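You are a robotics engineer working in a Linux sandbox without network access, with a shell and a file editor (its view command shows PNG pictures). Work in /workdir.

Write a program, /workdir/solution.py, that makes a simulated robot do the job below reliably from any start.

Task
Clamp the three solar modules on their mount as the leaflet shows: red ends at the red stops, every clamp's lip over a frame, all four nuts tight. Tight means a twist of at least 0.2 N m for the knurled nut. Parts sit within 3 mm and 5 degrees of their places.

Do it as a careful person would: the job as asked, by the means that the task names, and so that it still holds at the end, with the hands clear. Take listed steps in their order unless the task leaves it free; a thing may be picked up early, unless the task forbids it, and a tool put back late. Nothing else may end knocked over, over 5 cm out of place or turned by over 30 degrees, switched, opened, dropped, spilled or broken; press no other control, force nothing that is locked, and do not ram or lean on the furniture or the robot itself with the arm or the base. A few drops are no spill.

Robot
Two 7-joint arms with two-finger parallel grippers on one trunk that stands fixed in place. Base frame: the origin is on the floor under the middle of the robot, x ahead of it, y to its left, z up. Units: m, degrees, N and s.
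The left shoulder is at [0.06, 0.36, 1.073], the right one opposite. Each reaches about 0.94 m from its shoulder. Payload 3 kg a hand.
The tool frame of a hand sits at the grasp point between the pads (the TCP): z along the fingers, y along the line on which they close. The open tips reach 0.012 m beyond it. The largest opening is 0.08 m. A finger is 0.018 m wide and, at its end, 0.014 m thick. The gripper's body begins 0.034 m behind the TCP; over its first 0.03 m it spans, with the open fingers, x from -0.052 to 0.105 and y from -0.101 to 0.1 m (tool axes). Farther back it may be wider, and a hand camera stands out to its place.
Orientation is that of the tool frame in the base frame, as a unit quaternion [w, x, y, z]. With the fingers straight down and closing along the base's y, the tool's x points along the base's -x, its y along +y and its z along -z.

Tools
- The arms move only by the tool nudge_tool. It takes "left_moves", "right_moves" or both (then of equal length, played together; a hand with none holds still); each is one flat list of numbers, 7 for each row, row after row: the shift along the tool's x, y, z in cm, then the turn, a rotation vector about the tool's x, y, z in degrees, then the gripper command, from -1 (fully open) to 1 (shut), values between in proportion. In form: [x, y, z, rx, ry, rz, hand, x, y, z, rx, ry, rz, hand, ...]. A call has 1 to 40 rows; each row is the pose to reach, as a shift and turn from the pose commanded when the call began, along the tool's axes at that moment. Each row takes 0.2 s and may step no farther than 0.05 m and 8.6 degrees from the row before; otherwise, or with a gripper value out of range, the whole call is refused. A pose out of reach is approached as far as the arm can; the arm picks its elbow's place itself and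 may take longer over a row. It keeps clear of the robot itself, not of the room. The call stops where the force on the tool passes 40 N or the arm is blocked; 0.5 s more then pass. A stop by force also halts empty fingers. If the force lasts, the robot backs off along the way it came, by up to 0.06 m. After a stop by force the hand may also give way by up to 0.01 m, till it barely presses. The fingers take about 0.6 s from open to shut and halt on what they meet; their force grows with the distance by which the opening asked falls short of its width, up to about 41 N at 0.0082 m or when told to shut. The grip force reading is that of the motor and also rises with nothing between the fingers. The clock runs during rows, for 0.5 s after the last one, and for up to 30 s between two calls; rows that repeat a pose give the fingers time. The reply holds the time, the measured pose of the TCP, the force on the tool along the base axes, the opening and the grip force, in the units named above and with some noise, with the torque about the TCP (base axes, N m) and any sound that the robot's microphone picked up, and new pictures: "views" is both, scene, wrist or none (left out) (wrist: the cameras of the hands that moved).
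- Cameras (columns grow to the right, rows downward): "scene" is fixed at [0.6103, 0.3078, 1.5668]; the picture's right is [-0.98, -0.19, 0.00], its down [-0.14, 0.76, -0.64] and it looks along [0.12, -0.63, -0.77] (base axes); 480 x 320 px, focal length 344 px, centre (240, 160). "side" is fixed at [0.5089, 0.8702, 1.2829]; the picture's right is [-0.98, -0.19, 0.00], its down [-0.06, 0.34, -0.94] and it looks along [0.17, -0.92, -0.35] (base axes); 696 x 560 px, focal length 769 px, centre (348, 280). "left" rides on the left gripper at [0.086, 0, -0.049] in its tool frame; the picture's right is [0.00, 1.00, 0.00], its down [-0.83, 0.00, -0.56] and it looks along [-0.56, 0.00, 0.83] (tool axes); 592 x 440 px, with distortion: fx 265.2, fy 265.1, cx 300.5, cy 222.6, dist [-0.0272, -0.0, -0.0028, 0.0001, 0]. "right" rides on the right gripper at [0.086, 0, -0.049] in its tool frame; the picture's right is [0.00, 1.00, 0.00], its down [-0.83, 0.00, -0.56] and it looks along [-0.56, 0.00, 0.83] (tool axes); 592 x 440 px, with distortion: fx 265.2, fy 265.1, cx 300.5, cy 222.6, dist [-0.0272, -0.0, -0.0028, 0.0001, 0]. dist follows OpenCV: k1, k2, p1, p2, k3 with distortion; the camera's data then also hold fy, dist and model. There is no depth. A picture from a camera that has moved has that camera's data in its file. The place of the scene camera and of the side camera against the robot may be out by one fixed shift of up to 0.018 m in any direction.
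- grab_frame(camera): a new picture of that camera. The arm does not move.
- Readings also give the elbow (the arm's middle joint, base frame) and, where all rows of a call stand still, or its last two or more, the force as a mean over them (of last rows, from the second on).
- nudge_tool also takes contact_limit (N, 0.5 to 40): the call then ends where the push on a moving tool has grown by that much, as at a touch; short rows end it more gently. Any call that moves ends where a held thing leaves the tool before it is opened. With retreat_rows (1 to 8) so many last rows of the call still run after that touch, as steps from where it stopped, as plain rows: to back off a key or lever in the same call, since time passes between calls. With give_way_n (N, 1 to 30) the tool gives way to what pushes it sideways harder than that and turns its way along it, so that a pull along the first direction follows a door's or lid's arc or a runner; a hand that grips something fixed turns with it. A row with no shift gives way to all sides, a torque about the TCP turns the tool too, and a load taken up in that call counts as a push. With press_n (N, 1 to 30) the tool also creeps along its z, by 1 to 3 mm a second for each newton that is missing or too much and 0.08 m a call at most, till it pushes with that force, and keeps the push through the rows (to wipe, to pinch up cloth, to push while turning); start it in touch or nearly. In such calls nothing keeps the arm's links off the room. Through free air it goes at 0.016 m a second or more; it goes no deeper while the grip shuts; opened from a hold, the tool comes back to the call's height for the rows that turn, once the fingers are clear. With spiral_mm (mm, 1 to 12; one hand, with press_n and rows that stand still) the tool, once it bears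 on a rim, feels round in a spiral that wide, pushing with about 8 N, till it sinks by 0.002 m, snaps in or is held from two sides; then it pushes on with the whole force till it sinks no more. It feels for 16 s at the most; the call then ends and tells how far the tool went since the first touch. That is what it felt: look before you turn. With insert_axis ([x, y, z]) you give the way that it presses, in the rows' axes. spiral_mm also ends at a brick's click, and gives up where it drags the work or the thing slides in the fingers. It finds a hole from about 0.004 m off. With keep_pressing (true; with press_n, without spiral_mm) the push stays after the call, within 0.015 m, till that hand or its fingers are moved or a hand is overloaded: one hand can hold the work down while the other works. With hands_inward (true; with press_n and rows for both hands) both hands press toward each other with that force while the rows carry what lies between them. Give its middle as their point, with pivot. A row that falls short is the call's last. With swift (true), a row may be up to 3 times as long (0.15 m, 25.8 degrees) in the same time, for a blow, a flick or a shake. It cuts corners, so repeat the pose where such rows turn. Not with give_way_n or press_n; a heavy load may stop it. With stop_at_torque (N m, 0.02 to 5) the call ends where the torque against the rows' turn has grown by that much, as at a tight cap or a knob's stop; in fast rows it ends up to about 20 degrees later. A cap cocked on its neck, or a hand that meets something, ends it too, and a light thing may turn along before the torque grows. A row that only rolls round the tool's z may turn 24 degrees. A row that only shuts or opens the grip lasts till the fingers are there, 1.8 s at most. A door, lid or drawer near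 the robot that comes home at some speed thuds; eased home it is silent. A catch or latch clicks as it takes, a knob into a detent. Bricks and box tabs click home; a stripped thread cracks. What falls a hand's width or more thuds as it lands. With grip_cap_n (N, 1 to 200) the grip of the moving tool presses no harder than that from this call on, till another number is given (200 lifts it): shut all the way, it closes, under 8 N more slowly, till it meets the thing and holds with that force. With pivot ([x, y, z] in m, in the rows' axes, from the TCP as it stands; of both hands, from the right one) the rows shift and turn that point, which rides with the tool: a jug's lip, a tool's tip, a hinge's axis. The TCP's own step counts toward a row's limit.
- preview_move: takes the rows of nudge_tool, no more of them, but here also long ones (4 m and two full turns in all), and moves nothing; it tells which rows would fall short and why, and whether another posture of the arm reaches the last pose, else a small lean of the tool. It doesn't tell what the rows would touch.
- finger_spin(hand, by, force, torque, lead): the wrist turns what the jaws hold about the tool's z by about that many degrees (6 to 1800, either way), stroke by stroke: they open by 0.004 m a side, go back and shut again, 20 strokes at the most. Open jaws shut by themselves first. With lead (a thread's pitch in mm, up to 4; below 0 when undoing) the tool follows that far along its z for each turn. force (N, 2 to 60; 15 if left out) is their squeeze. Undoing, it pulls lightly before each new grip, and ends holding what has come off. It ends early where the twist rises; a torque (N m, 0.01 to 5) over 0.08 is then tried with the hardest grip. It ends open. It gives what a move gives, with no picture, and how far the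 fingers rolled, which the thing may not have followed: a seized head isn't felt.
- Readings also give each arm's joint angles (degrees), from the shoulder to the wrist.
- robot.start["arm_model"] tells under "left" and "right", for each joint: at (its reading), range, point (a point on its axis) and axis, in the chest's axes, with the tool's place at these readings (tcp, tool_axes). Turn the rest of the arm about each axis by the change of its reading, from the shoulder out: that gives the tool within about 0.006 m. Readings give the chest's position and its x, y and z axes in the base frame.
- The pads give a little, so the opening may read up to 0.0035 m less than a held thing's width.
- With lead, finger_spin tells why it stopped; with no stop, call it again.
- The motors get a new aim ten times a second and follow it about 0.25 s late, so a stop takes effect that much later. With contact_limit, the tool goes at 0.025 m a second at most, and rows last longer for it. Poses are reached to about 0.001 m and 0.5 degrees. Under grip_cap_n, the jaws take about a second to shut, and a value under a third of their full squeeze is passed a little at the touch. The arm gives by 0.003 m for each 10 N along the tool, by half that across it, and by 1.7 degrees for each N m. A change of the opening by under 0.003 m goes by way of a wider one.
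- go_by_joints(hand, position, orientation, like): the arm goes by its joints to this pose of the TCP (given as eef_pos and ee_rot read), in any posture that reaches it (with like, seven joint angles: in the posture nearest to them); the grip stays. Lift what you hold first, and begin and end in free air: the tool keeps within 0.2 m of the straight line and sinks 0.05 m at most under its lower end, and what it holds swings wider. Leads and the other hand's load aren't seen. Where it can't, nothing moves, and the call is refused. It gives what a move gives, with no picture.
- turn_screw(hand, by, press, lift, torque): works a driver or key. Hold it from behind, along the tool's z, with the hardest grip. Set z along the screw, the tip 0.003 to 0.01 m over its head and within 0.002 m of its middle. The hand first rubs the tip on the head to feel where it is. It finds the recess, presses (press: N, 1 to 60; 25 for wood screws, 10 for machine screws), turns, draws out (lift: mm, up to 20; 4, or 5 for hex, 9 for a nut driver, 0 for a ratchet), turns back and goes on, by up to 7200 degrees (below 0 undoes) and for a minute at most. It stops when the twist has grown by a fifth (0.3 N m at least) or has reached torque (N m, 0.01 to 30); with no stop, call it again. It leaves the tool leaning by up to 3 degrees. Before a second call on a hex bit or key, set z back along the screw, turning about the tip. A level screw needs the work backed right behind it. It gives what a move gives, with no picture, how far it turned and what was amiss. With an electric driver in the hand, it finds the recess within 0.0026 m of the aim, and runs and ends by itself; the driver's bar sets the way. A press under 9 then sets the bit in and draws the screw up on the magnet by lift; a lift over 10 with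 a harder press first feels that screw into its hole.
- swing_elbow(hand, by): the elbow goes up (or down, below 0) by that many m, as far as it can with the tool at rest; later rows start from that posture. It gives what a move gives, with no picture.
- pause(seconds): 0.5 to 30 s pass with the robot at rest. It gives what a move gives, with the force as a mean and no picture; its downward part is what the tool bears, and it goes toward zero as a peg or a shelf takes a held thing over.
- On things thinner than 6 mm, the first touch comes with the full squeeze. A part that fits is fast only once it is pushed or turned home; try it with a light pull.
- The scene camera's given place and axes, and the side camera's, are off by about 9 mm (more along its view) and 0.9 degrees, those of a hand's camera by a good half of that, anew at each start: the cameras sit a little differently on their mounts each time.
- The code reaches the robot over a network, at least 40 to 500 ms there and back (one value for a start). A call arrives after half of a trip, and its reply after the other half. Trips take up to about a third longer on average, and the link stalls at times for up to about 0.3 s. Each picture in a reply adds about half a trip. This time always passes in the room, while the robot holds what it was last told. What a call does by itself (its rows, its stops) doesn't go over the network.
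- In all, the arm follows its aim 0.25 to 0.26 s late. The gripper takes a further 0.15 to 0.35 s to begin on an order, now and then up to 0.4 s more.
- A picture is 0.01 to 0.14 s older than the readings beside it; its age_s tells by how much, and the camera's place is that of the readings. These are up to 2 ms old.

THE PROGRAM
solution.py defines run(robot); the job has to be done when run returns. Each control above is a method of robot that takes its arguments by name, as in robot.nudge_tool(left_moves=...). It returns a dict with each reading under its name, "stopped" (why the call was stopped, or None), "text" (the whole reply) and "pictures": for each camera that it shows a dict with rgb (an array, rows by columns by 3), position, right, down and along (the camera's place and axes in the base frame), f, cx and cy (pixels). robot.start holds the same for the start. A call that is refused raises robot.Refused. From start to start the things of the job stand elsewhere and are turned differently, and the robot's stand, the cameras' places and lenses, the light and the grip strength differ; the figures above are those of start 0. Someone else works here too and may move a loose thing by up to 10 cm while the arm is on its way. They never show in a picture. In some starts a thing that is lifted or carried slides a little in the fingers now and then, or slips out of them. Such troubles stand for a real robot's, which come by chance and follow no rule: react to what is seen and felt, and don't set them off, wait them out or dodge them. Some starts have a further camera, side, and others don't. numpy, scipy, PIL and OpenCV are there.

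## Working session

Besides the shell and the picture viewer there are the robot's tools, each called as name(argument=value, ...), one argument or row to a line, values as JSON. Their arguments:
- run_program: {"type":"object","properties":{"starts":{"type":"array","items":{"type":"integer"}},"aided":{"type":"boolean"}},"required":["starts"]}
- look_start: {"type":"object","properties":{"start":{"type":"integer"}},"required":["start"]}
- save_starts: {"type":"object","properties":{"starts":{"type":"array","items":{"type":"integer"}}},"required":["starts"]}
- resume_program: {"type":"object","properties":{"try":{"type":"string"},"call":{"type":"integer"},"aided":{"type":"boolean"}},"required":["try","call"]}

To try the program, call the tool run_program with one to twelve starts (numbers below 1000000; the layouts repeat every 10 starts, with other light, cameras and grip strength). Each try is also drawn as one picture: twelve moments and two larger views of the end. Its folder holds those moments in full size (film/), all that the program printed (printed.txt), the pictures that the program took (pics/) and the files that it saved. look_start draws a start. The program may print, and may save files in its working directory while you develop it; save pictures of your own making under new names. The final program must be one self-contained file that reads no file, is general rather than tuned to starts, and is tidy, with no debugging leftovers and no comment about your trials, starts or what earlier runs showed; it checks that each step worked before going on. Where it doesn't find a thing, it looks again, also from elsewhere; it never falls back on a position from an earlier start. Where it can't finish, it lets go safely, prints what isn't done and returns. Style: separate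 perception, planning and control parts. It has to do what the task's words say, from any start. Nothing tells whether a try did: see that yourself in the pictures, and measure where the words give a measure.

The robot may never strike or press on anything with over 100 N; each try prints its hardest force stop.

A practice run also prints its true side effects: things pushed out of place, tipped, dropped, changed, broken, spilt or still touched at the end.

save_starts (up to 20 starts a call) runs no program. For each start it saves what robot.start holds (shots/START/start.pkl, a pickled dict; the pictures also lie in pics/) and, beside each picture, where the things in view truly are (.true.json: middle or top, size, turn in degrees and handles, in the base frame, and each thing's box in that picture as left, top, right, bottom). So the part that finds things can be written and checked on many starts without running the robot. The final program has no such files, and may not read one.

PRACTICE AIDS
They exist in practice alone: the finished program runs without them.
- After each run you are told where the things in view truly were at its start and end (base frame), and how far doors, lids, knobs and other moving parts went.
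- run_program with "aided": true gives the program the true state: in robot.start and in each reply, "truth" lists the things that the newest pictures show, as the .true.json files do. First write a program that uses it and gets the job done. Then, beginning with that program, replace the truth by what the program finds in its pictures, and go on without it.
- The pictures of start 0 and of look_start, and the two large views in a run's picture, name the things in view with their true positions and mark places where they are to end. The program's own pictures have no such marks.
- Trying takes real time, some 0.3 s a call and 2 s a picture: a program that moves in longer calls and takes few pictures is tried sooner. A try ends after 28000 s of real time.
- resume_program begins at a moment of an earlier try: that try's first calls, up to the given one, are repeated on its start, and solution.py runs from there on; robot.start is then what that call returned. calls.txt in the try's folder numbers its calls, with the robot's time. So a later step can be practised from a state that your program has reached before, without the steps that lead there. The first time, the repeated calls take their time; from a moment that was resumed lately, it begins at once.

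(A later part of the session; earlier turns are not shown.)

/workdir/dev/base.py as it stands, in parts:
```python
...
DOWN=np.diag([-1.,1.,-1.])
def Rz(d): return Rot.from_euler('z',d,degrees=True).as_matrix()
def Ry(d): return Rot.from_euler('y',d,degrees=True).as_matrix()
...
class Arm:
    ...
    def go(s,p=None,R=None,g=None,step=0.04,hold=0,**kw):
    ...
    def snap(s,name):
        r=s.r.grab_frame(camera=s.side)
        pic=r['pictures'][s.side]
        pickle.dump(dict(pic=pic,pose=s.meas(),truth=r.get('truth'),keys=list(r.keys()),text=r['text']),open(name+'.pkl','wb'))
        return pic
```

View /workdir/view/a.png

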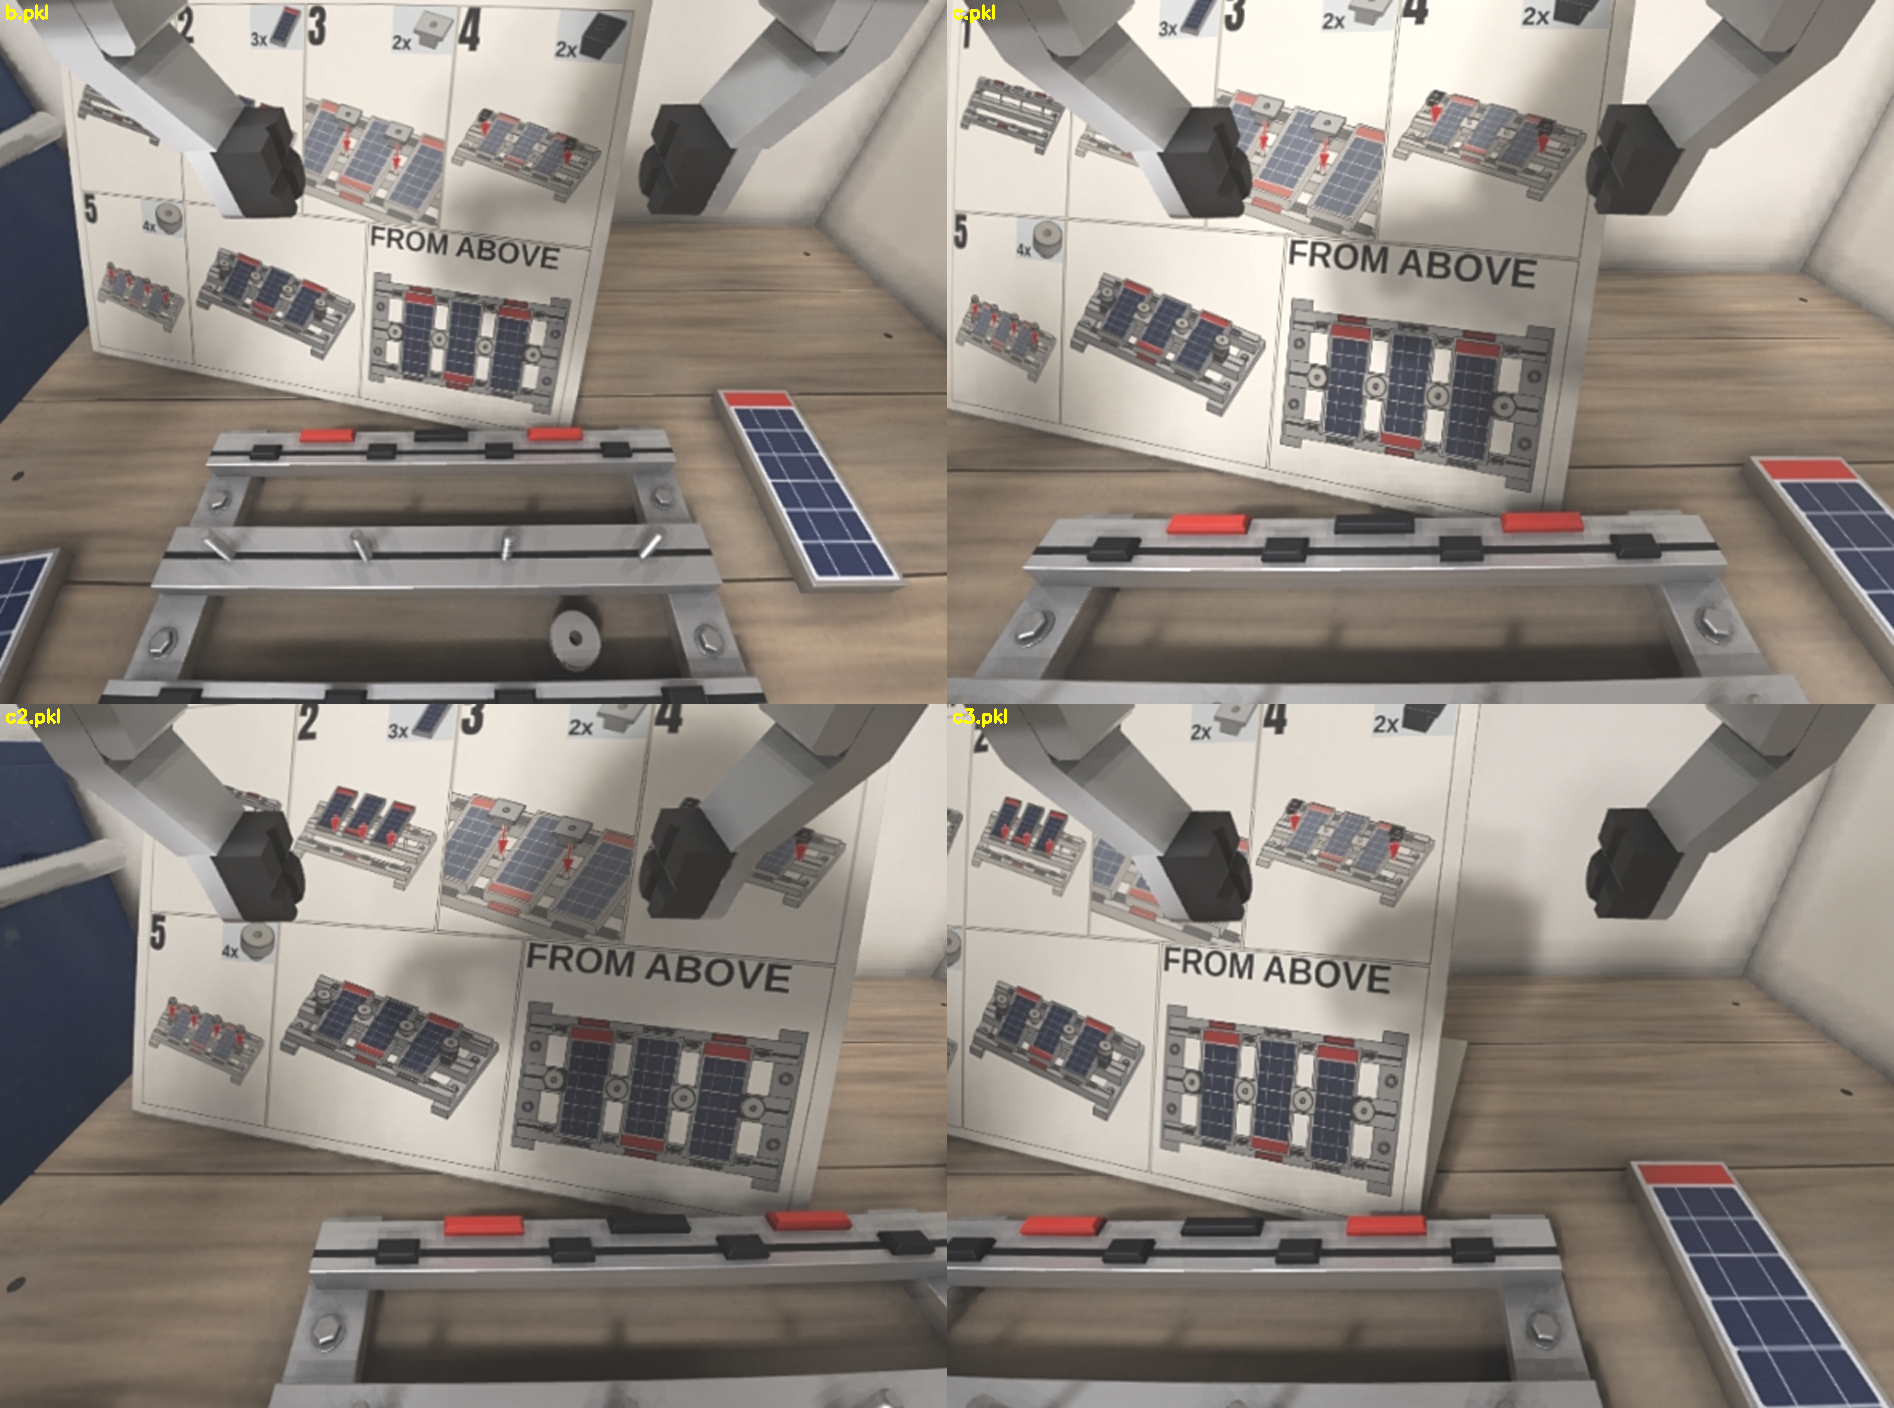

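View /workdir/view/b.png

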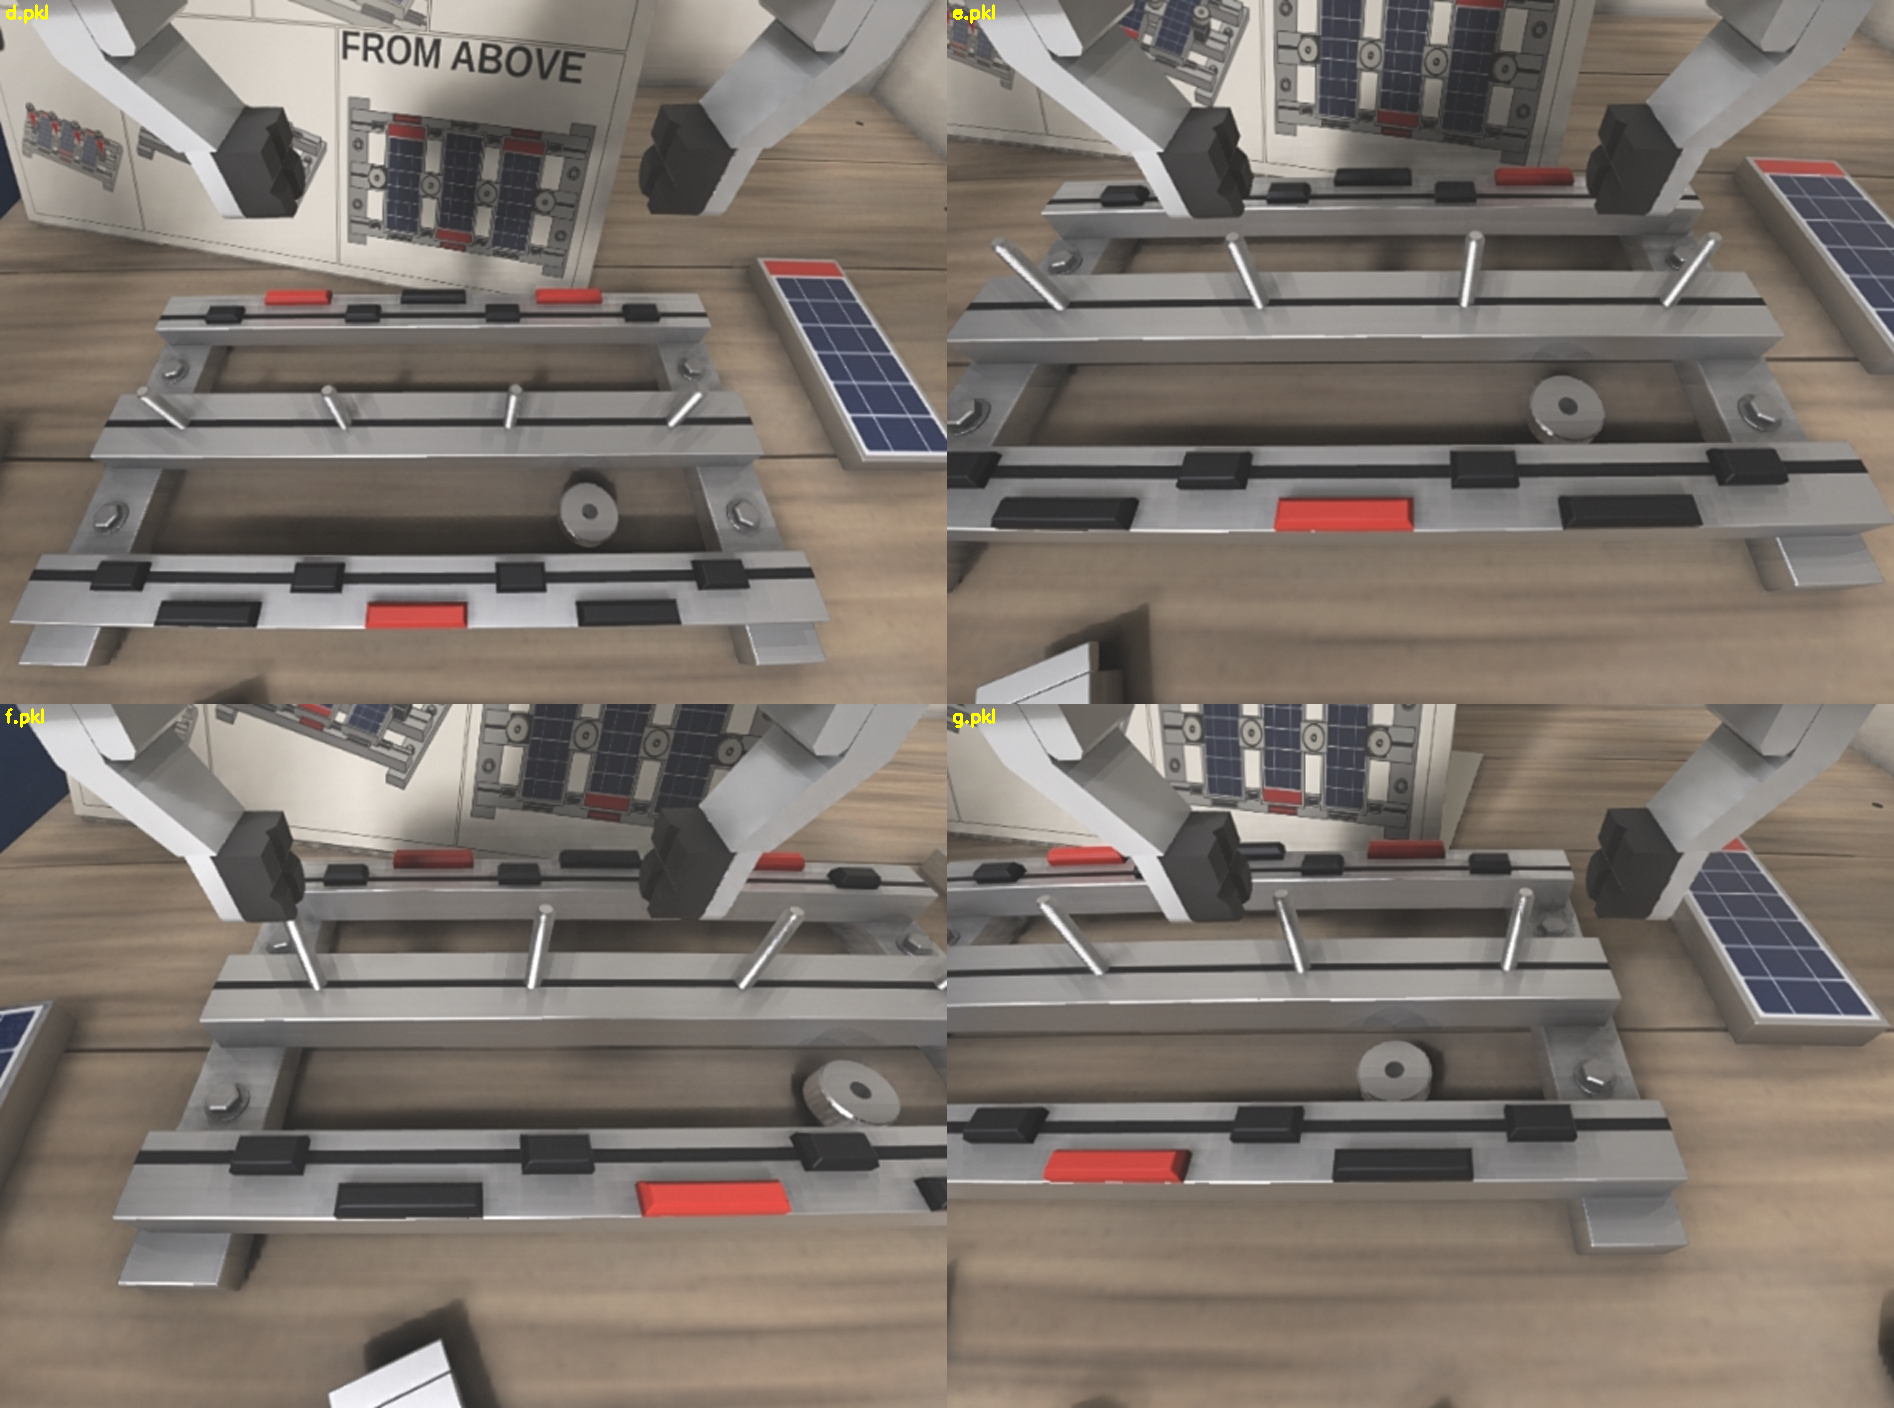

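View /workdir/view/c.png

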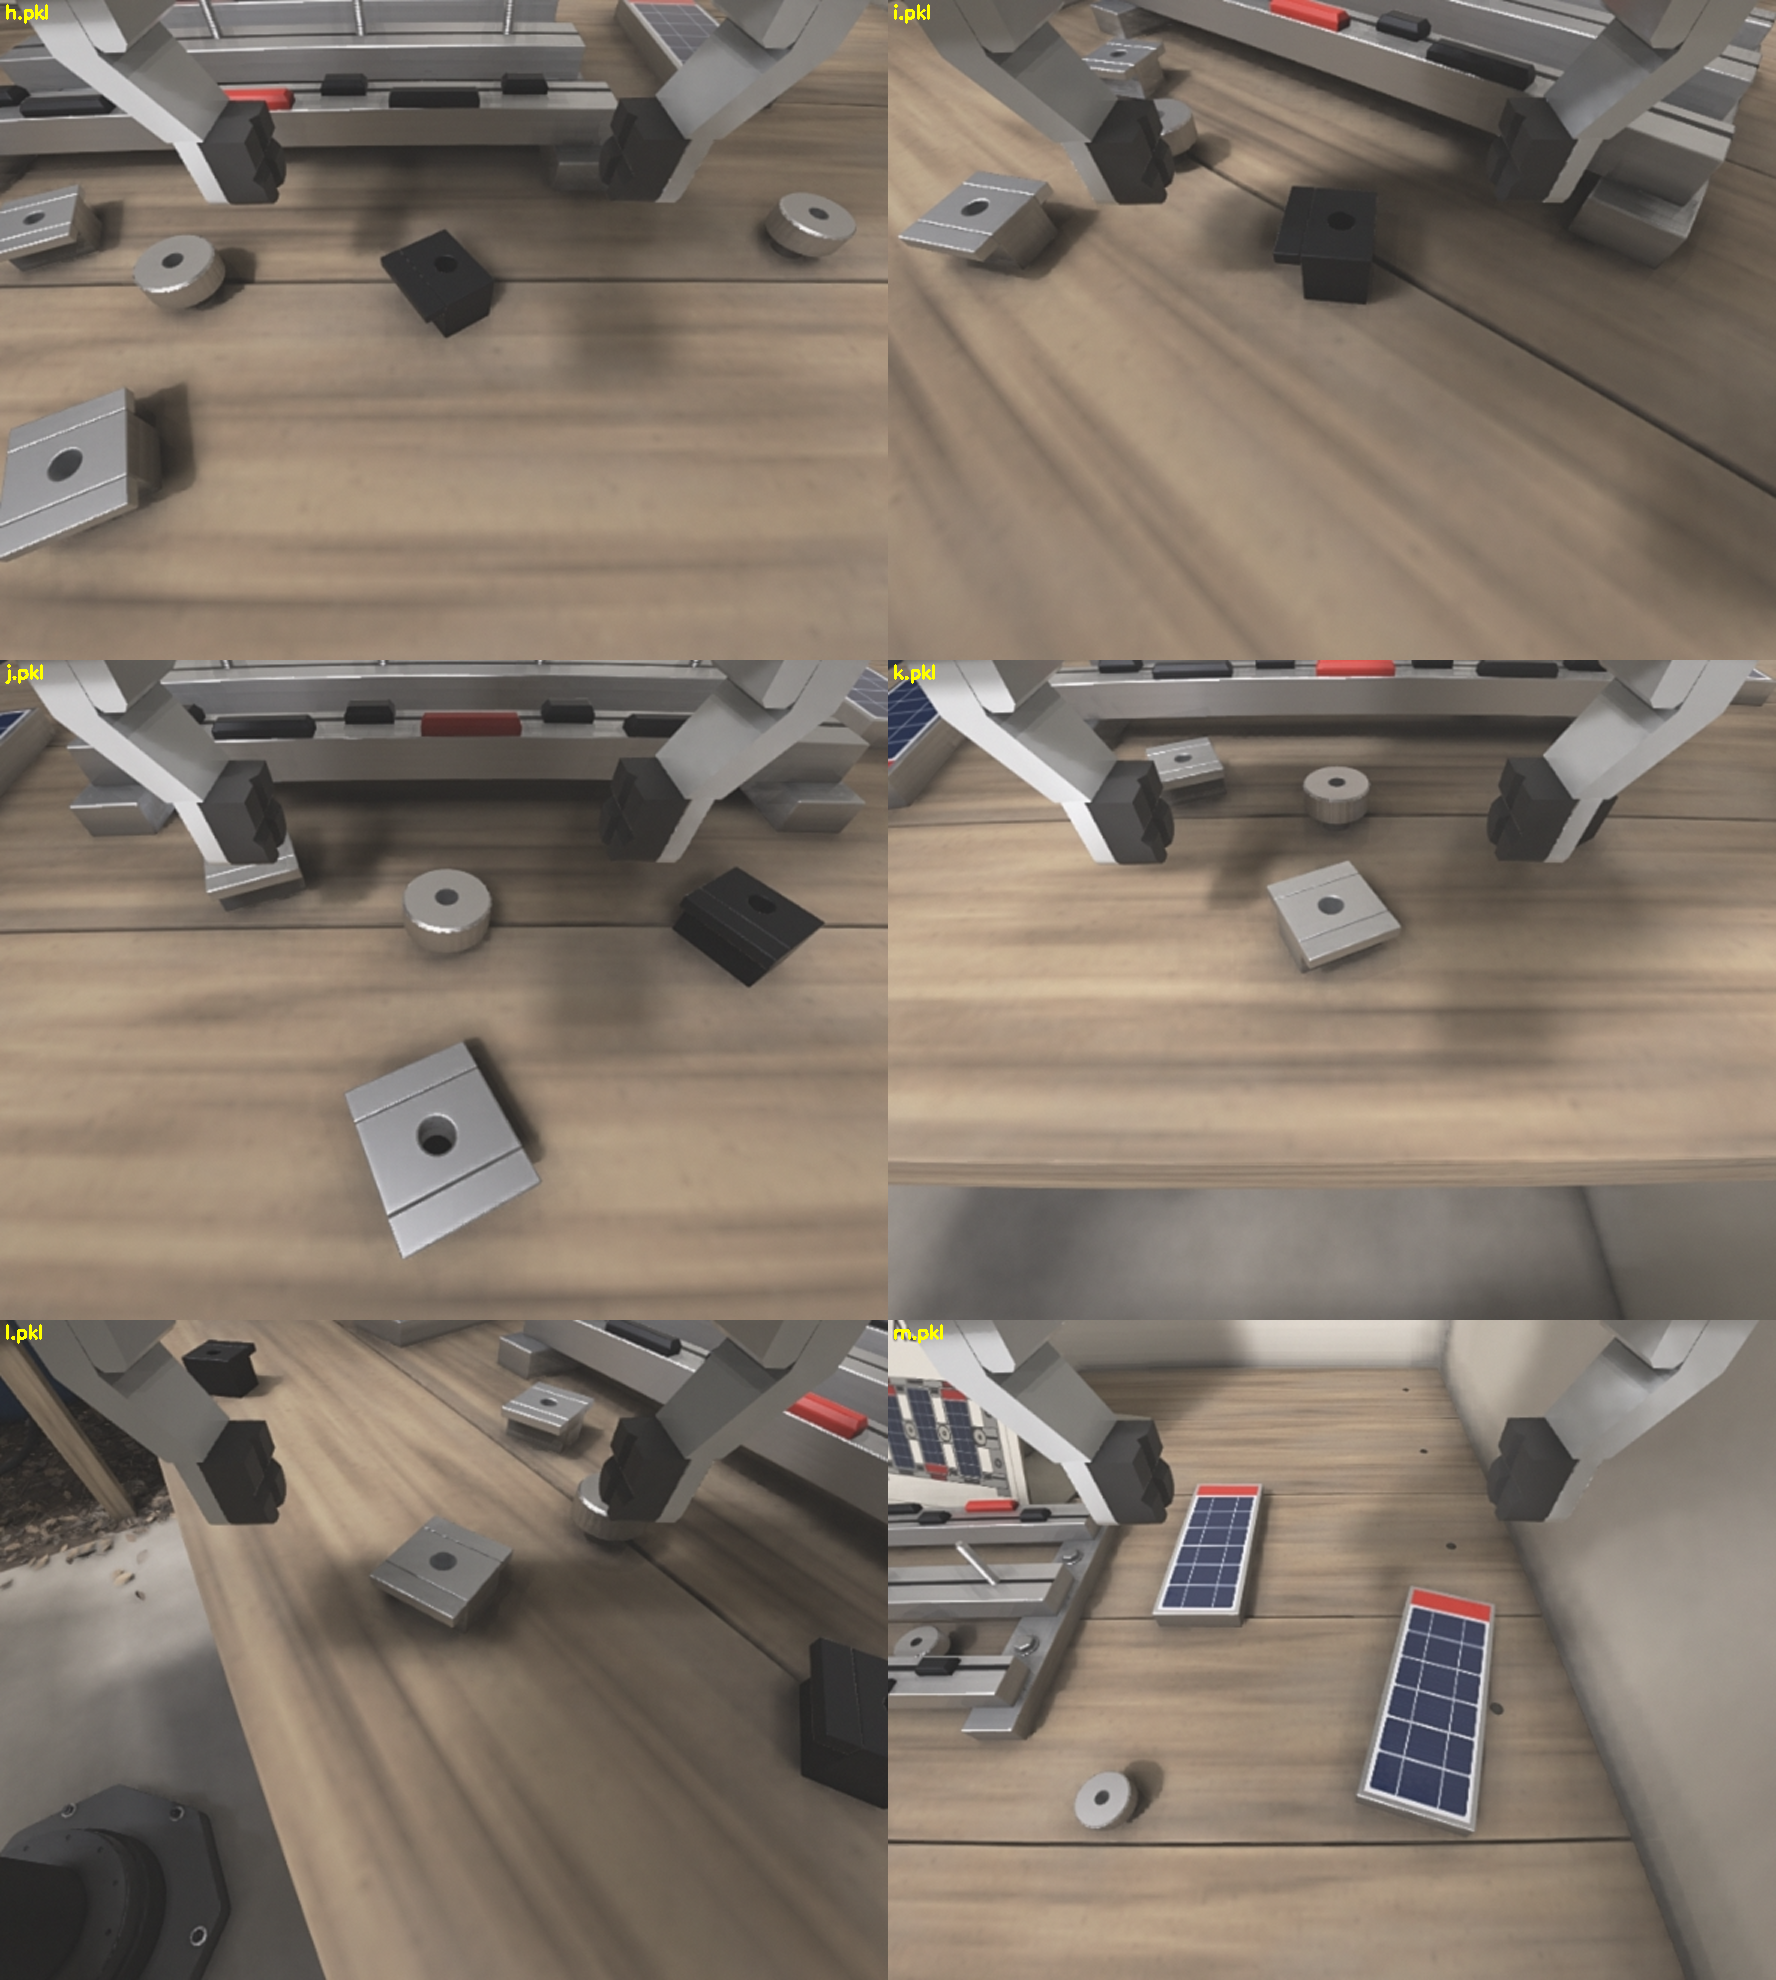

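```bash
cd /workdir; cat > dev/geo.py <<'EOF'
import numpy as np, cv2, pickle
from scipy.spatial.transform import Rotation as Rot
def camT(p):
    R=np.array([p['right'],p['down'],p['along']],float).T
    U,_,V=np.linalg.svd(R); return U@V, np.array(p['position'],float)
def adj(R,t,x):
    return R@Rot.from_rotvec(x[3:6]).as_matrix(), t+R@x[:3]
def proj(p,R,t,X,intr=None):
    c=(np.asarray(X,float)-t)@R
    x=c[...,0]/c[...,2];y=c[...,1]/c[...,2]
    k1,k2,p1,p2,k3=p.get('dist',np.zeros(5))
    fx,fy,cx,cy=p['f'],p.get('fy',p['f']),p['cx'],p['cy']
    if intr is not None:
        fx+=intr[0];fy+=intr[1];cx+=intr[2];cy+=intr[3];k1=k1+intr[4]
    r2=x*x+y*y;k=1+k1*r2+k2*r2**2+k3*r2**3
    xd=x*k+2*p1*x*y+p2*(r2+2*x*x);yd=y*k+p1*(r2+2*y*y)+2*p2*x*y
    return np.stack([fx*xd+cx,fy*yd+cy],-1)
def ray(p,R,uv):
    K=np.array([[p['f'],0,p['cx']],[0,p.get('fy',p['f']),p['cy']],[0,0,1]])
    n=cv2.undistortPoints(np.asarray(uv,float).reshape(-1,1,2),K,np.array(p.get('dist',np.zeros(5)),float)).reshape(-1,2)
    d=np.c_[n,np.ones(len(n))]@R.T
    return d/np.linalg.norm(d,axis=1,keepdims=True)
def tri(os,ds):
    A=np.zeros((3,3));b=np.zeros(3)
    for o,d in zip(os,ds):
        M=np.eye(3)-np.outer(d,d);A+=M;b+=M@o
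    return np.linalg.solve(A,b)
def ortho(p,R,t,x0,x1,y0,y1,z,res):
    xs=np.arange(x1,x0,-res);ys=np.arange(y1,y0,-res)
    X=np.stack(list(np.meshgrid(xs,ys,indexing='ij'))+[np.full((len(xs),len(ys)),z)],-1)
    uv=proj(p,R,t,X).astype(np.float32)
    c=(X-t)@R
    bad=(c[...,2]<0.01)|(np.hypot(c[...,0],c[...,1])>1.7*c[...,2])
    uv[bad]=-10
    return cv2.remap(p['rgb'],uv[...,0],uv[...,1],cv2.INTER_CUBIC)
EOF
cat > dev/ba.py <<'EOF'
import sys; sys.path.insert(0,'dev')
from geo import *
from scipy.optimize import least_squares
import itertools,glob
fs=sorted(glob.glob(sys.argv[1]))
D=[pickle.load(open(f,'rb')) for f in fs]; P=[d['pic'] for d in D]
T=[camT(p) for p in P]
for d,(R,t) in zip(D,T):
    tp,tR=d['pose']; print(np.round(tR.T@(t-tp)*1000,2), np.round(Rot.from_matrix(tR.T@R).as_euler('zyx',degrees=True),2),d['pic']['age_s'])
sift=cv2.SIFT_create(contrastThreshold=0.015)
F=[]
for p in P:
    g=cv2.cvtColor(p['rgb'],cv2.COLOR_RGB2GRAY)
    k,d=sift.detectAndCompute(g,None); F.append((np.array([x.pt for x in k])-0.25+0.5,d))
M=[]
bf=cv2.BFMatcher()
for i,j in itertools.combinations(range(len(P)),2):
    m=[a for a,b in bf.knnMatch(F[i][1],F[j][1],k=2) if a.distance<0.75*b.distance]
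    if not m: continue
    a=F[i][0][[x.queryIdx for x in m]];b=F[j][0][[x.trainIdx for x in m]]
    ok=np.linalg.norm(a-b,axis=1)>3
    if ok.sum()>3 and np.linalg.norm(T[i][1]-T[j][1])>0.02: M.append((i,j,a[ok],b[ok]))
I=np.eye(3)
M=[(i,j,ray(P[i],I,a),ray(P[j],I,b)) for i,j,a,b in M]
def res(x,M):
    out=[]
    for i,j,a,b in M:
        Ri,ti=adj(*T[i],x);Rj,tj=adj(*T[j],x)
        da=a@Ri.T;db=b@Rj.T;bl=(tj-ti)/np.linalg.norm(tj-ti)
        na=np.cross(bl,da);nb=np.cross(bl,db)
        out.append(265*np.sum(na*db,1)/np.sqrt(np.sum(na**2,1)+np.sum(nb**2,1)))
    return out
x=np.zeros(6)
for thr in [15,6,2,1.2]:
    r=res(x,M);M2=[(i,j,a[abs(e)<thr],b[abs(e)<thr]) for (i,j,a,b),e in zip(M,r)]
    s=least_squares(lambda x:np.concatenate(res(x,M2)),x,loss='soft_l1',f_scale=0.3,x_scale=0.001);x=s.x
    print(thr,len(s.fun),np.round(x[:3]*1000,2),np.round(np.degrees(x[3:]),3),np.median(abs(s.fun)))
print(np.sqrt(np.diag(np.linalg.inv(s.jac.T@s.jac)))*0.3*1000)
np.save(sys.argv[2],x)
EOF
python3 dev/ba.py 'runs/003_start0/[a-m]*.pkl' dev/he0.npy
```

```text
[ 86.3    0.1  -48.86] [ 9.001e+01 -3.440e+01 -3.000e-02] 0.043
[ 86.32  -0.6  -48.34] [ 8.993e+01 -3.425e+01  7.000e-02] 0.041
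[ 86.12  -0.72 -48.23] [ 8.997e+01 -3.423e+01  5.000e-02] 0.039
[ 85.88  -0.92 -48.89] [ 8.996e+01 -3.428e+01  6.000e-02] 0.013
[ 85.65  -0.57 -49.12] [ 90.06 -34.16   0.19] 0.031
[ 85.8    0.21 -48.7 ] [ 90.06 -34.14   0.13] 0.039
[ 86.    -0.37 -48.5 ] [ 8.998e+01 -3.413e+01  8.000e-02] 0.037
[ 86.    -0.16 -48.63] [ 89.93 -34.19  -0.18] 0.031
[ 85.8   -0.7  -49.13] [ 9.001e+01 -3.426e+01 -1.000e-02] 0.019
[ 85.3   -0.3  -49.34] [ 8.998e+01 -3.396e+01  1.000e-02] 0.016
[ 8.606e+01 -6.000e-02 -4.872e+01] [ 90.44 -34.22   0.16] 0.033
[ 85.89  -0.64 -48.66] [ 89.73 -34.24  -0.19] 0.041
[ 86.3   -0.3  -49.57] [ 8.997e+01 -3.406e+01  1.000e-02] 0.016
[ 85.92  -0.18 -48.6 ] [ 90.18 -34.16   0.12] 0.026
[ 85.9   -0.54 -48.63] [ 89.9  -34.31   0.21] 0.018
15 5923 [1.61 1.1  0.9 ] [-0.453  0.135  0.376] 0.23493371589141102
6 5047 [1.33 1.68 1.02] [-0.494  0.136  0.384] 0.18677744595255413
2 4551 [1.41 1.55 0.98] [-0.485  0.136  0.384] 0.16435889804472928
1.2 4396 [1.39 1.47 1.  ] [-0.486  0.138  0.384] 0.15778232363861927
[0.11516371 0.15637475 0.09119901 0.22538666 0.17151901 0.08332574]
```

```bash
cd /workdir; cat > dev/m1.py <<'EOF'
import sys; sys.path.insert(0,'dev')
from geo import *
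x=np.load('dev/he0.npy')
def L(n):
    p=pickle.load(open(f'runs/003_start0/{n}.pkl','rb'))['pic']; R,t=adj(*camT(p),x); return p,R,t
# picks in the 1.6x, 180deg-rotated montage tiles
def uv(u,v,sc=1.6): return [591-((u+.5)/sc-.5),439-((v+.5)/sc-.5)]
def T(*obs):
    os=[];ds=[]
    for n,u,v in obs:
        p,R,t=L(n); os.append(t); ds.append(ray(p,R,uv(u,v))[0])
    return np.round(tri(os,ds),4)
if __name__=='__main__':
    print('stud2 top',T(('d',328,390),('e',1232-947,237),('f',546,909-704),('g',1043-947,900-704)))
    print('stud2 base',T(('d',346,427),('e',1262-947,304),('f',532,986-704),('g',1103-947,970-704)))
    print('stud3 top',T(('d',516,389),('e',1476-947,236),('f',797,911-704),('g',1281-947,894-704)))
    print('stud4 top',T(('e',1714-947,237),('g',1526-947,892-704),('d',699,392)))
    print('nut',T(('d',589,511),('e',1568-947,406),('f',860,1090-704),('g',1394-947,1069-704)))
    print('rail corner',T(('d',828,619),('e',1893-947,521),('g',1687-947,1177-704)))
    print('rail corner L',T(('d',11,622),('f',114,1218-704)))
    print('foot corner',T(('d',825,659),('e',1884-947,582),('g',1688-947,1245-704)))
    ims=[]
    for n in ['a','b','d']:
        p,R,t=L(n); ims.append(ortho(p,R,t,0.67,0.92,-0.42,-0.08,0.772,0.00025))
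    cv2.imwrite('view/a.png',np.vstack(ims[1:])[:,:,::-1])
EOF
python3 dev/m1.py
```

```text
stud2 top [ 0.7891 -0.1935  0.8011]
stud2 base [ 0.7884 -0.1937  0.7698]
stud3 top [ 0.7892 -0.2683  0.801 ]
stud4 top [ 0.7875 -0.3418  0.802 ]
nut [ 0.753  -0.3019  0.7574]
rail corner [ 0.711  -0.3794  0.7705]
rail corner L [ 0.7105 -0.0829  0.7711]
foot corner [ 0.698  -0.3848  0.753 ]
```

View /workdir/view/a.png

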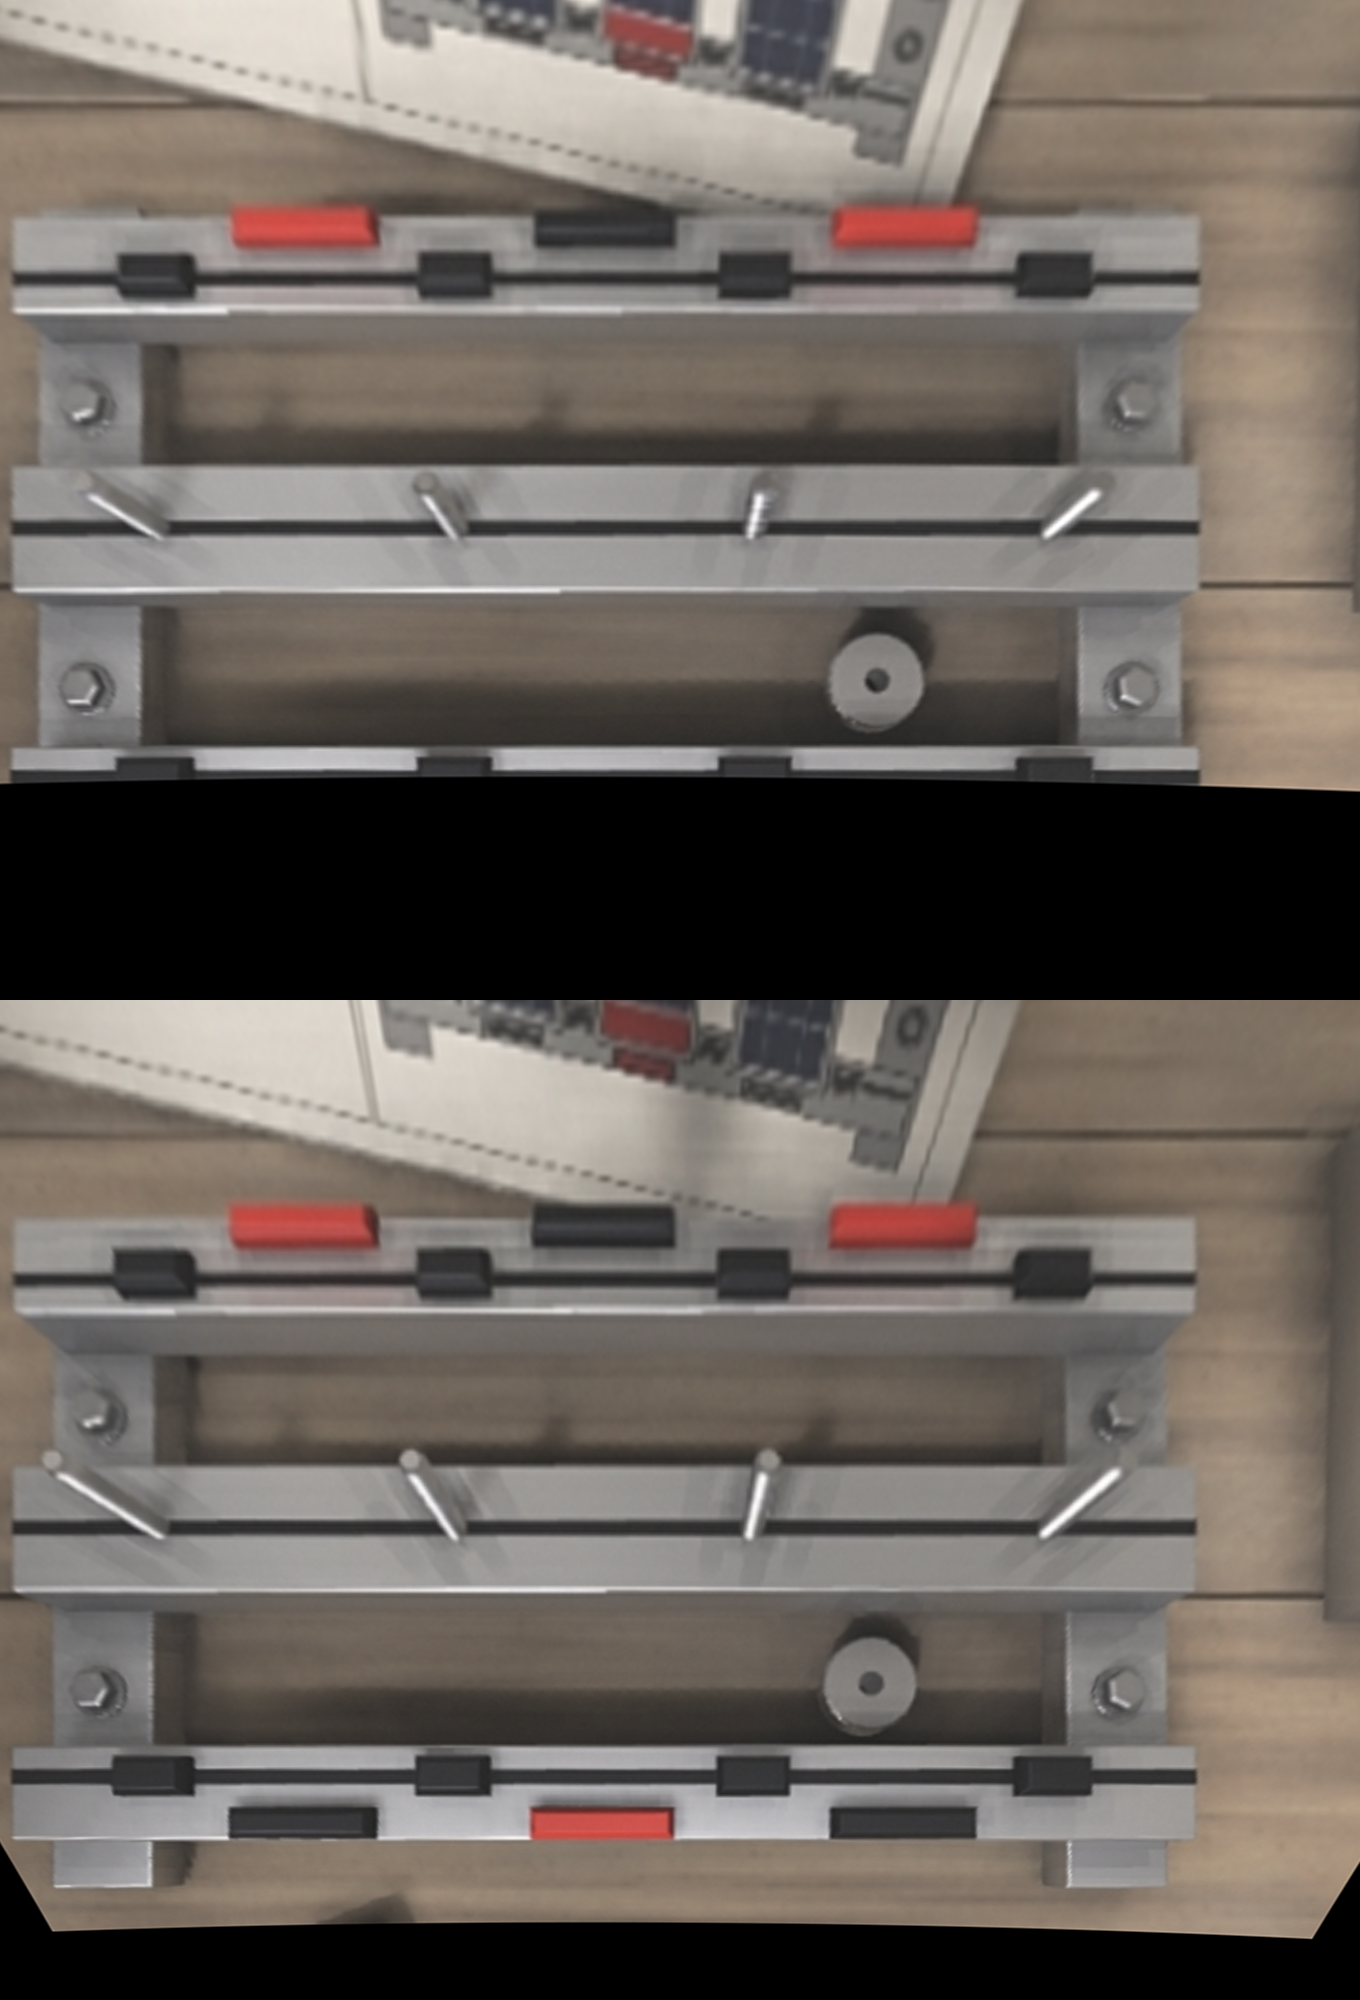

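```bash
cd /workdir; python3 - <<'EOF'
s=open('dev/base.py').read()
s=s.replace("""        pic=r['pictures'][s.side]
""","""        pic=r['pictures'][s.side]; s.last=r
""").replace("keys=list(r.keys()),","read={k:v for k,v in r.items() if k!='pictures'},")
open('dev/base.py','w').write(s)
EOF
cat dev/base.py > solution.py; cat >> solution.py <<'EOF'
def run(robot):
    a=Arm(robot,'right'); l=Arm(robot,'left')
    l.go([0.55,0.08,1.07],hold=2); l.snap('L0')
    l.go([0.60,0.08,1.07],Ry(-25)@DOWN,hold=2); l.snap('L1')
    l.go([0.50,0.15,1.07],Rz(40)@Ry(-25)@DOWN,hold=2); l.snap('L2')
    l.go([0.60,0.05,1.07],Rz(40)@Ry(-25)@DOWN,hold=2); l.snap('L3')
    l.go([0.5,0.1,1.07],DOWN)
    l.go([0.5,0.06,1.05],Rz(-90)@DOWN)
    l.go([0.5,0.02,1.04],Rz(-90)@Ry(-56)@DOWN,hold=2)
    a.go([0.5,-0.17,0.98],DOWN,hold=2); l.snap('h0')
    a.go(None,Rz(45)@DOWN,hold=2); l.snap('h45')
    a.go(None,Rz(90)@DOWN,hold=2); l.snap('h90')
    a.go(None,Rz(90)@DOWN,g=-0.4,hold=6); l.snap('h90b'); a.snap('f-0.4')
    a.go(None,Rz(90)@DOWN,g=0.3,hold=6); l.snap('h90c'); a.snap('f0.3')
    a.go(None,Rz(90)@DOWN,g=1,hold=6); l.snap('h90d'); a.snap('f1')
    a.go([0.5,-0.10,0.98],Rz(90)@DOWN,g=0.0,hold=6); l.snap('h90e'); a.snap('f0')
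    a.go([0.5,-0.10,0.93],Rz(90)@DOWN,g=-1,hold=6); l.snap('h90f'); a.snap('f-1')
    a.go([0.5,-0.12,0.91],DOWN,g=-1,hold=2); l.snap('h0b')
    print(robot.preview_move(right_moves=[-40,0,0,0,0,0,-1]))
    print(a.last['text'])
EOF
```

```text
(no output)
```

run_program(
  starts=[0],
  aided=true,
)

```text
start 0: the program crashed; ended at 3 s after 2 calls; force stops 0; side effects: none; picture: runs/004_start0/film.png
truly, at the start (base frame, m): solar module middle [0.726, 0.013, 0.747], turned 99.0 degrees; solar module middle [0.845, -0.468, 0.747], turned -91.0 degrees; solar module middle [0.724, -0.609, 0.747], turned -108.0 degrees; end clamp middle [0.557, -0.025, 0.749], turned 45.0 degrees; mid clamp middle [0.577, -0.217, 0.747], turned -155.0 degrees; mid clamp middle [0.667, -0.156, 0.747], turned -158.0 degrees; end clamp middle [0.636, -0.306, 0.749], turned 123.0 degrees; knurled nut middle [0.641, -0.22, 0.748], turned 105.0 degrees; knurled nut middle [0.664, -0.444, 0.748], turned 22.0 degrees; knurled nut middle [0.754, -0.301, 0.748], turned 36.0 degrees; knurled nut middle [0.556, -0.475, 0.748], turned -130.0 degrees
truly, at the end (base frame, m): solar module middle [0.726, 0.013, 0.747], turned 99.0 degrees; solar module middle [0.845, -0.468, 0.747], turned -91.0 degrees; solar module middle [0.724, -0.609, 0.747], turned -108.0 degrees; end clamp middle [0.557, -0.025, 0.749], turned 45.0 degrees; mid clamp middle [0.577, -0.217, 0.747], turned -155.0 degrees; mid clamp middle [0.667, -0.156, 0.747], turned -158.0 degrees; end clamp middle [0.636, -0.306, 0.749], turned 123.0 degrees; knurled nut middle [0.641, -0.22, 0.748], turned 105.0 degrees; knurled nut middle [0.664, -0.444, 0.748], turned 22.0 degrees; knurled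 nut middle [0.754, -0.301, 0.748], turned 36.0 degrees; knurled nut middle [0.556, -0.475, 0.748], turned -130.0 degrees
go left [0.55 0.08 1.07] err mm [-1.3  0.8 -0.1] deg [0. 0. 0.] None [35.3, 2.7, -5.7, 115.4, 0.3, 62.0, 29.5] F [0.6, -0.3, -0.2] o 0.08 t 2.1
Traceback (most recent call last):
  File "solution.py", line 34, in run
    l.go([0.55,0.08,1.07],hold=2); l.snap('L0')
                                   ~~~~~~^^^^^^
  File "solution.py", line 30, in snap
    pickle.dump(dict(pic=pic,pose=s.meas(),truth=r.get('truth'),read={k:v for k,v in r.items() if k!='pictures'},text=r['text']),open(name+'.pkl','wb'))
                                  ~~~~~~^^
  File "solution.py", line 13, in meas
    def meas(s): return np.array(s.last[s.side+'_eef_pos']),q2R(s.last[s.side+'_ee_rot'])
                                 ~~~~~~^^^^^^^^^^^^^^^^^^^
KeyError: 'left_eef_pos'
```

```bash
cd /workdir; sed -i 's/; s.last=r$//' dev/base.py solution.py; grep -n "pictures'\]" solution.py
```

```text
29:        pic=r['pictures'][s.side]
```

run_program(
  starts=[0],
  aided=true,
)

```text
start 0: the program ran to its end; ended at 48 s after 35 calls; force stops 0; side effects: none; picture: runs/005_start0/film.png
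truly, at the start (base frame, m): solar module middle [0.726, 0.013, 0.747], turned 99.0 degrees; solar module middle [0.845, -0.468, 0.747], turned -91.0 degrees; solar module middle [0.724, -0.609, 0.747], turned -108.0 degrees; end clamp middle [0.557, -0.025, 0.749], turned 45.0 degrees; mid clamp middle [0.577, -0.217, 0.747], turned -155.0 degrees; mid clamp middle [0.667, -0.156, 0.747], turned -158.0 degrees; end clamp middle [0.636, -0.306, 0.749], turned 123.0 degrees; knurled nut middle [0.641, -0.22, 0.748], turned 105.0 degrees; knurled nut middle [0.664, -0.444, 0.748], turned 22.0 degrees; knurled nut middle [0.754, -0.301, 0.748], turned 36.0 degrees; knurled nut middle [0.556, -0.475, 0.748], turned -130.0 degrees
truly, at the end (base frame, m): solar module middle [0.726, 0.013, 0.747], turned 99.0 degrees; solar module middle [0.845, -0.468, 0.747], turned -91.0 degrees; solar module middle [0.724, -0.609, 0.747], turned -108.0 degrees; end clamp middle [0.557, -0.025, 0.749], turned 45.0 degrees; mid clamp middle [0.577, -0.217, 0.747], turned -155.0 degrees; mid clamp middle [0.667, -0.156, 0.747], turned -158.0 degrees; end clamp middle [0.636, -0.306, 0.749], turned 123.0 degrees; knurled nut middle [0.641, -0.22, 0.748], turned 105.0 degrees; knurled nut middle [0.664, -0.444, 0.748], turned 22.0 degrees; knurled nut middle [0.754, -0.301, 0.748], turned 36.0 degrees; knurled nut middle [0.556, -0.475, 0.748], turned -130.0 degrees
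egrees; no clear posture reaches the last pose from here)', 'truth': [{'name': 'solar module', 'centre': [0.726, 0.013, 0.747], 'size': [0.055, 0.14, 0.014], 'yaw': 99.0, 'tilt': 0, 'foot_top_z': [0.74, 0.754]}, {'name': 'solar module', 'centre': [0.845, -0.468, 0.747], 'size': [0.055, 0.14, 0.014], 'yaw': -91.0, 'tilt': 0, 'foot_top_z': [0.74, 0.754]}, {'name': 'solar module', 'centre': [0.724, -0.609, 0.747], 'size': [0.055, 0.14, 0.014], 'yaw': -108.0, 'tilt': 0, 'foot_top_z': [0.74, 0.754]}, {'name': 'end clamp', 'centre': [0.557, -0.025, 0.749], 'size': [0.025, 0.028, 0.018], 'yaw': 45.0, 'tilt': 0, 'foot_top_z': [0.74, 0.758]}, {'name': 'mid clamp', 'centre': [0.577, -0.217, 0.747], 'size': [0.032, 0.028, 0.015], 'yaw': -155.0, 'tilt': 0, 'foot_top_z': [0.74, 0.755]}, {'name': 'mid clamp', 'centre': [0.667, -0.156, 0.747], 'size': [0.032, 0.028, 0.015], 'yaw': -158.0, 'tilt': 0, 'foot_top_z': [0.74, 0.755]}, {'name': 'end clamp', 'centre': [0.636, -0.306, 0.749], 'size': [0.025, 0.028, 0.018], 'yaw': 123.0, 'tilt': 0, 'foot_top_z': [0.74, 0.758]}, {'name': 'knurled nut', 'centre': [0.641, -0.22, 0.748], 'size': [0.025, 0.025, 0.017], 'yaw': 105.0, 'tilt': 0, 'foot_top_z': [0.74, 0.757]}, {'name': 'knurled nut', 'centre': [0.664, -0.444, 0.748], 'size': [0.025, 0.025, 0.017], 'yaw': 22.0, 'tilt': 0, 'foot_top_z': [0.74, 0.757]}, {'name': 'knurled nut', 'centre': [0.754, -0.301, 0.748], 'size': [0.025, 0.025, 0.017], 'yaw': 36.0, 'tilt': 0, 'foot_top_z': [0.74, 0.757]}, {'name': 'knurled nut', 'centre': [0.556, -0.475, 0.748], 'size': [0.025, 0.025, 0.017], 'yaw': -130.0, 'tilt': 0, 'foot_top_z': [0.74, 0.757]}], 'pictures': {}}
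clock: 47.1
left_eef_pos: [0.4995, 0.0206, 1.0395]
left_ee_rot: [0.331, 0.626, 0.623, -0.333]
left_ft_force: [-0.2, 0.1, 0.4]
left_mean force: [0.21, 0.33, 0.03]
left_moment: [-0.03, 0.01, 0.01]
left_opening: 0.08
left_finger_force: 0.1
left_joint angles: [33.7, -1.7, -5.9, 134.4, 78.3, 48.5, -119.7]
left_elbow: [0.1214, 0.3265, 1.392]
right_eef_pos: [0.5006, -0.1192, 0.9097]
right_ee_rot: [0.0, 0.0, 1.0, 0.0]
right_ft_force: [0.6, -0.2, -0.4]
right_mean force: [-0.25, 0.26, 0.16]
right_moment: [-0.02, 0.01, -0.01]
right_opening: 0.0801
right_finger_force: 0.1
right_joint angles: [11.8, 7.2, 16.7, 136.7, -3.4, 36.4, 31.1]
right_elbow: [0.1733, -0.3148, 1.3777]
right joints allow a turn about the tool's z of: [90.0, -280.0]
chest position: [0.0001, -0.0002, 1.0729]
chest axes: [[1.0, 0.0, 0.0], [0.0, 1.0, 0.0], [0.0, 0.0, 1.0]]
```

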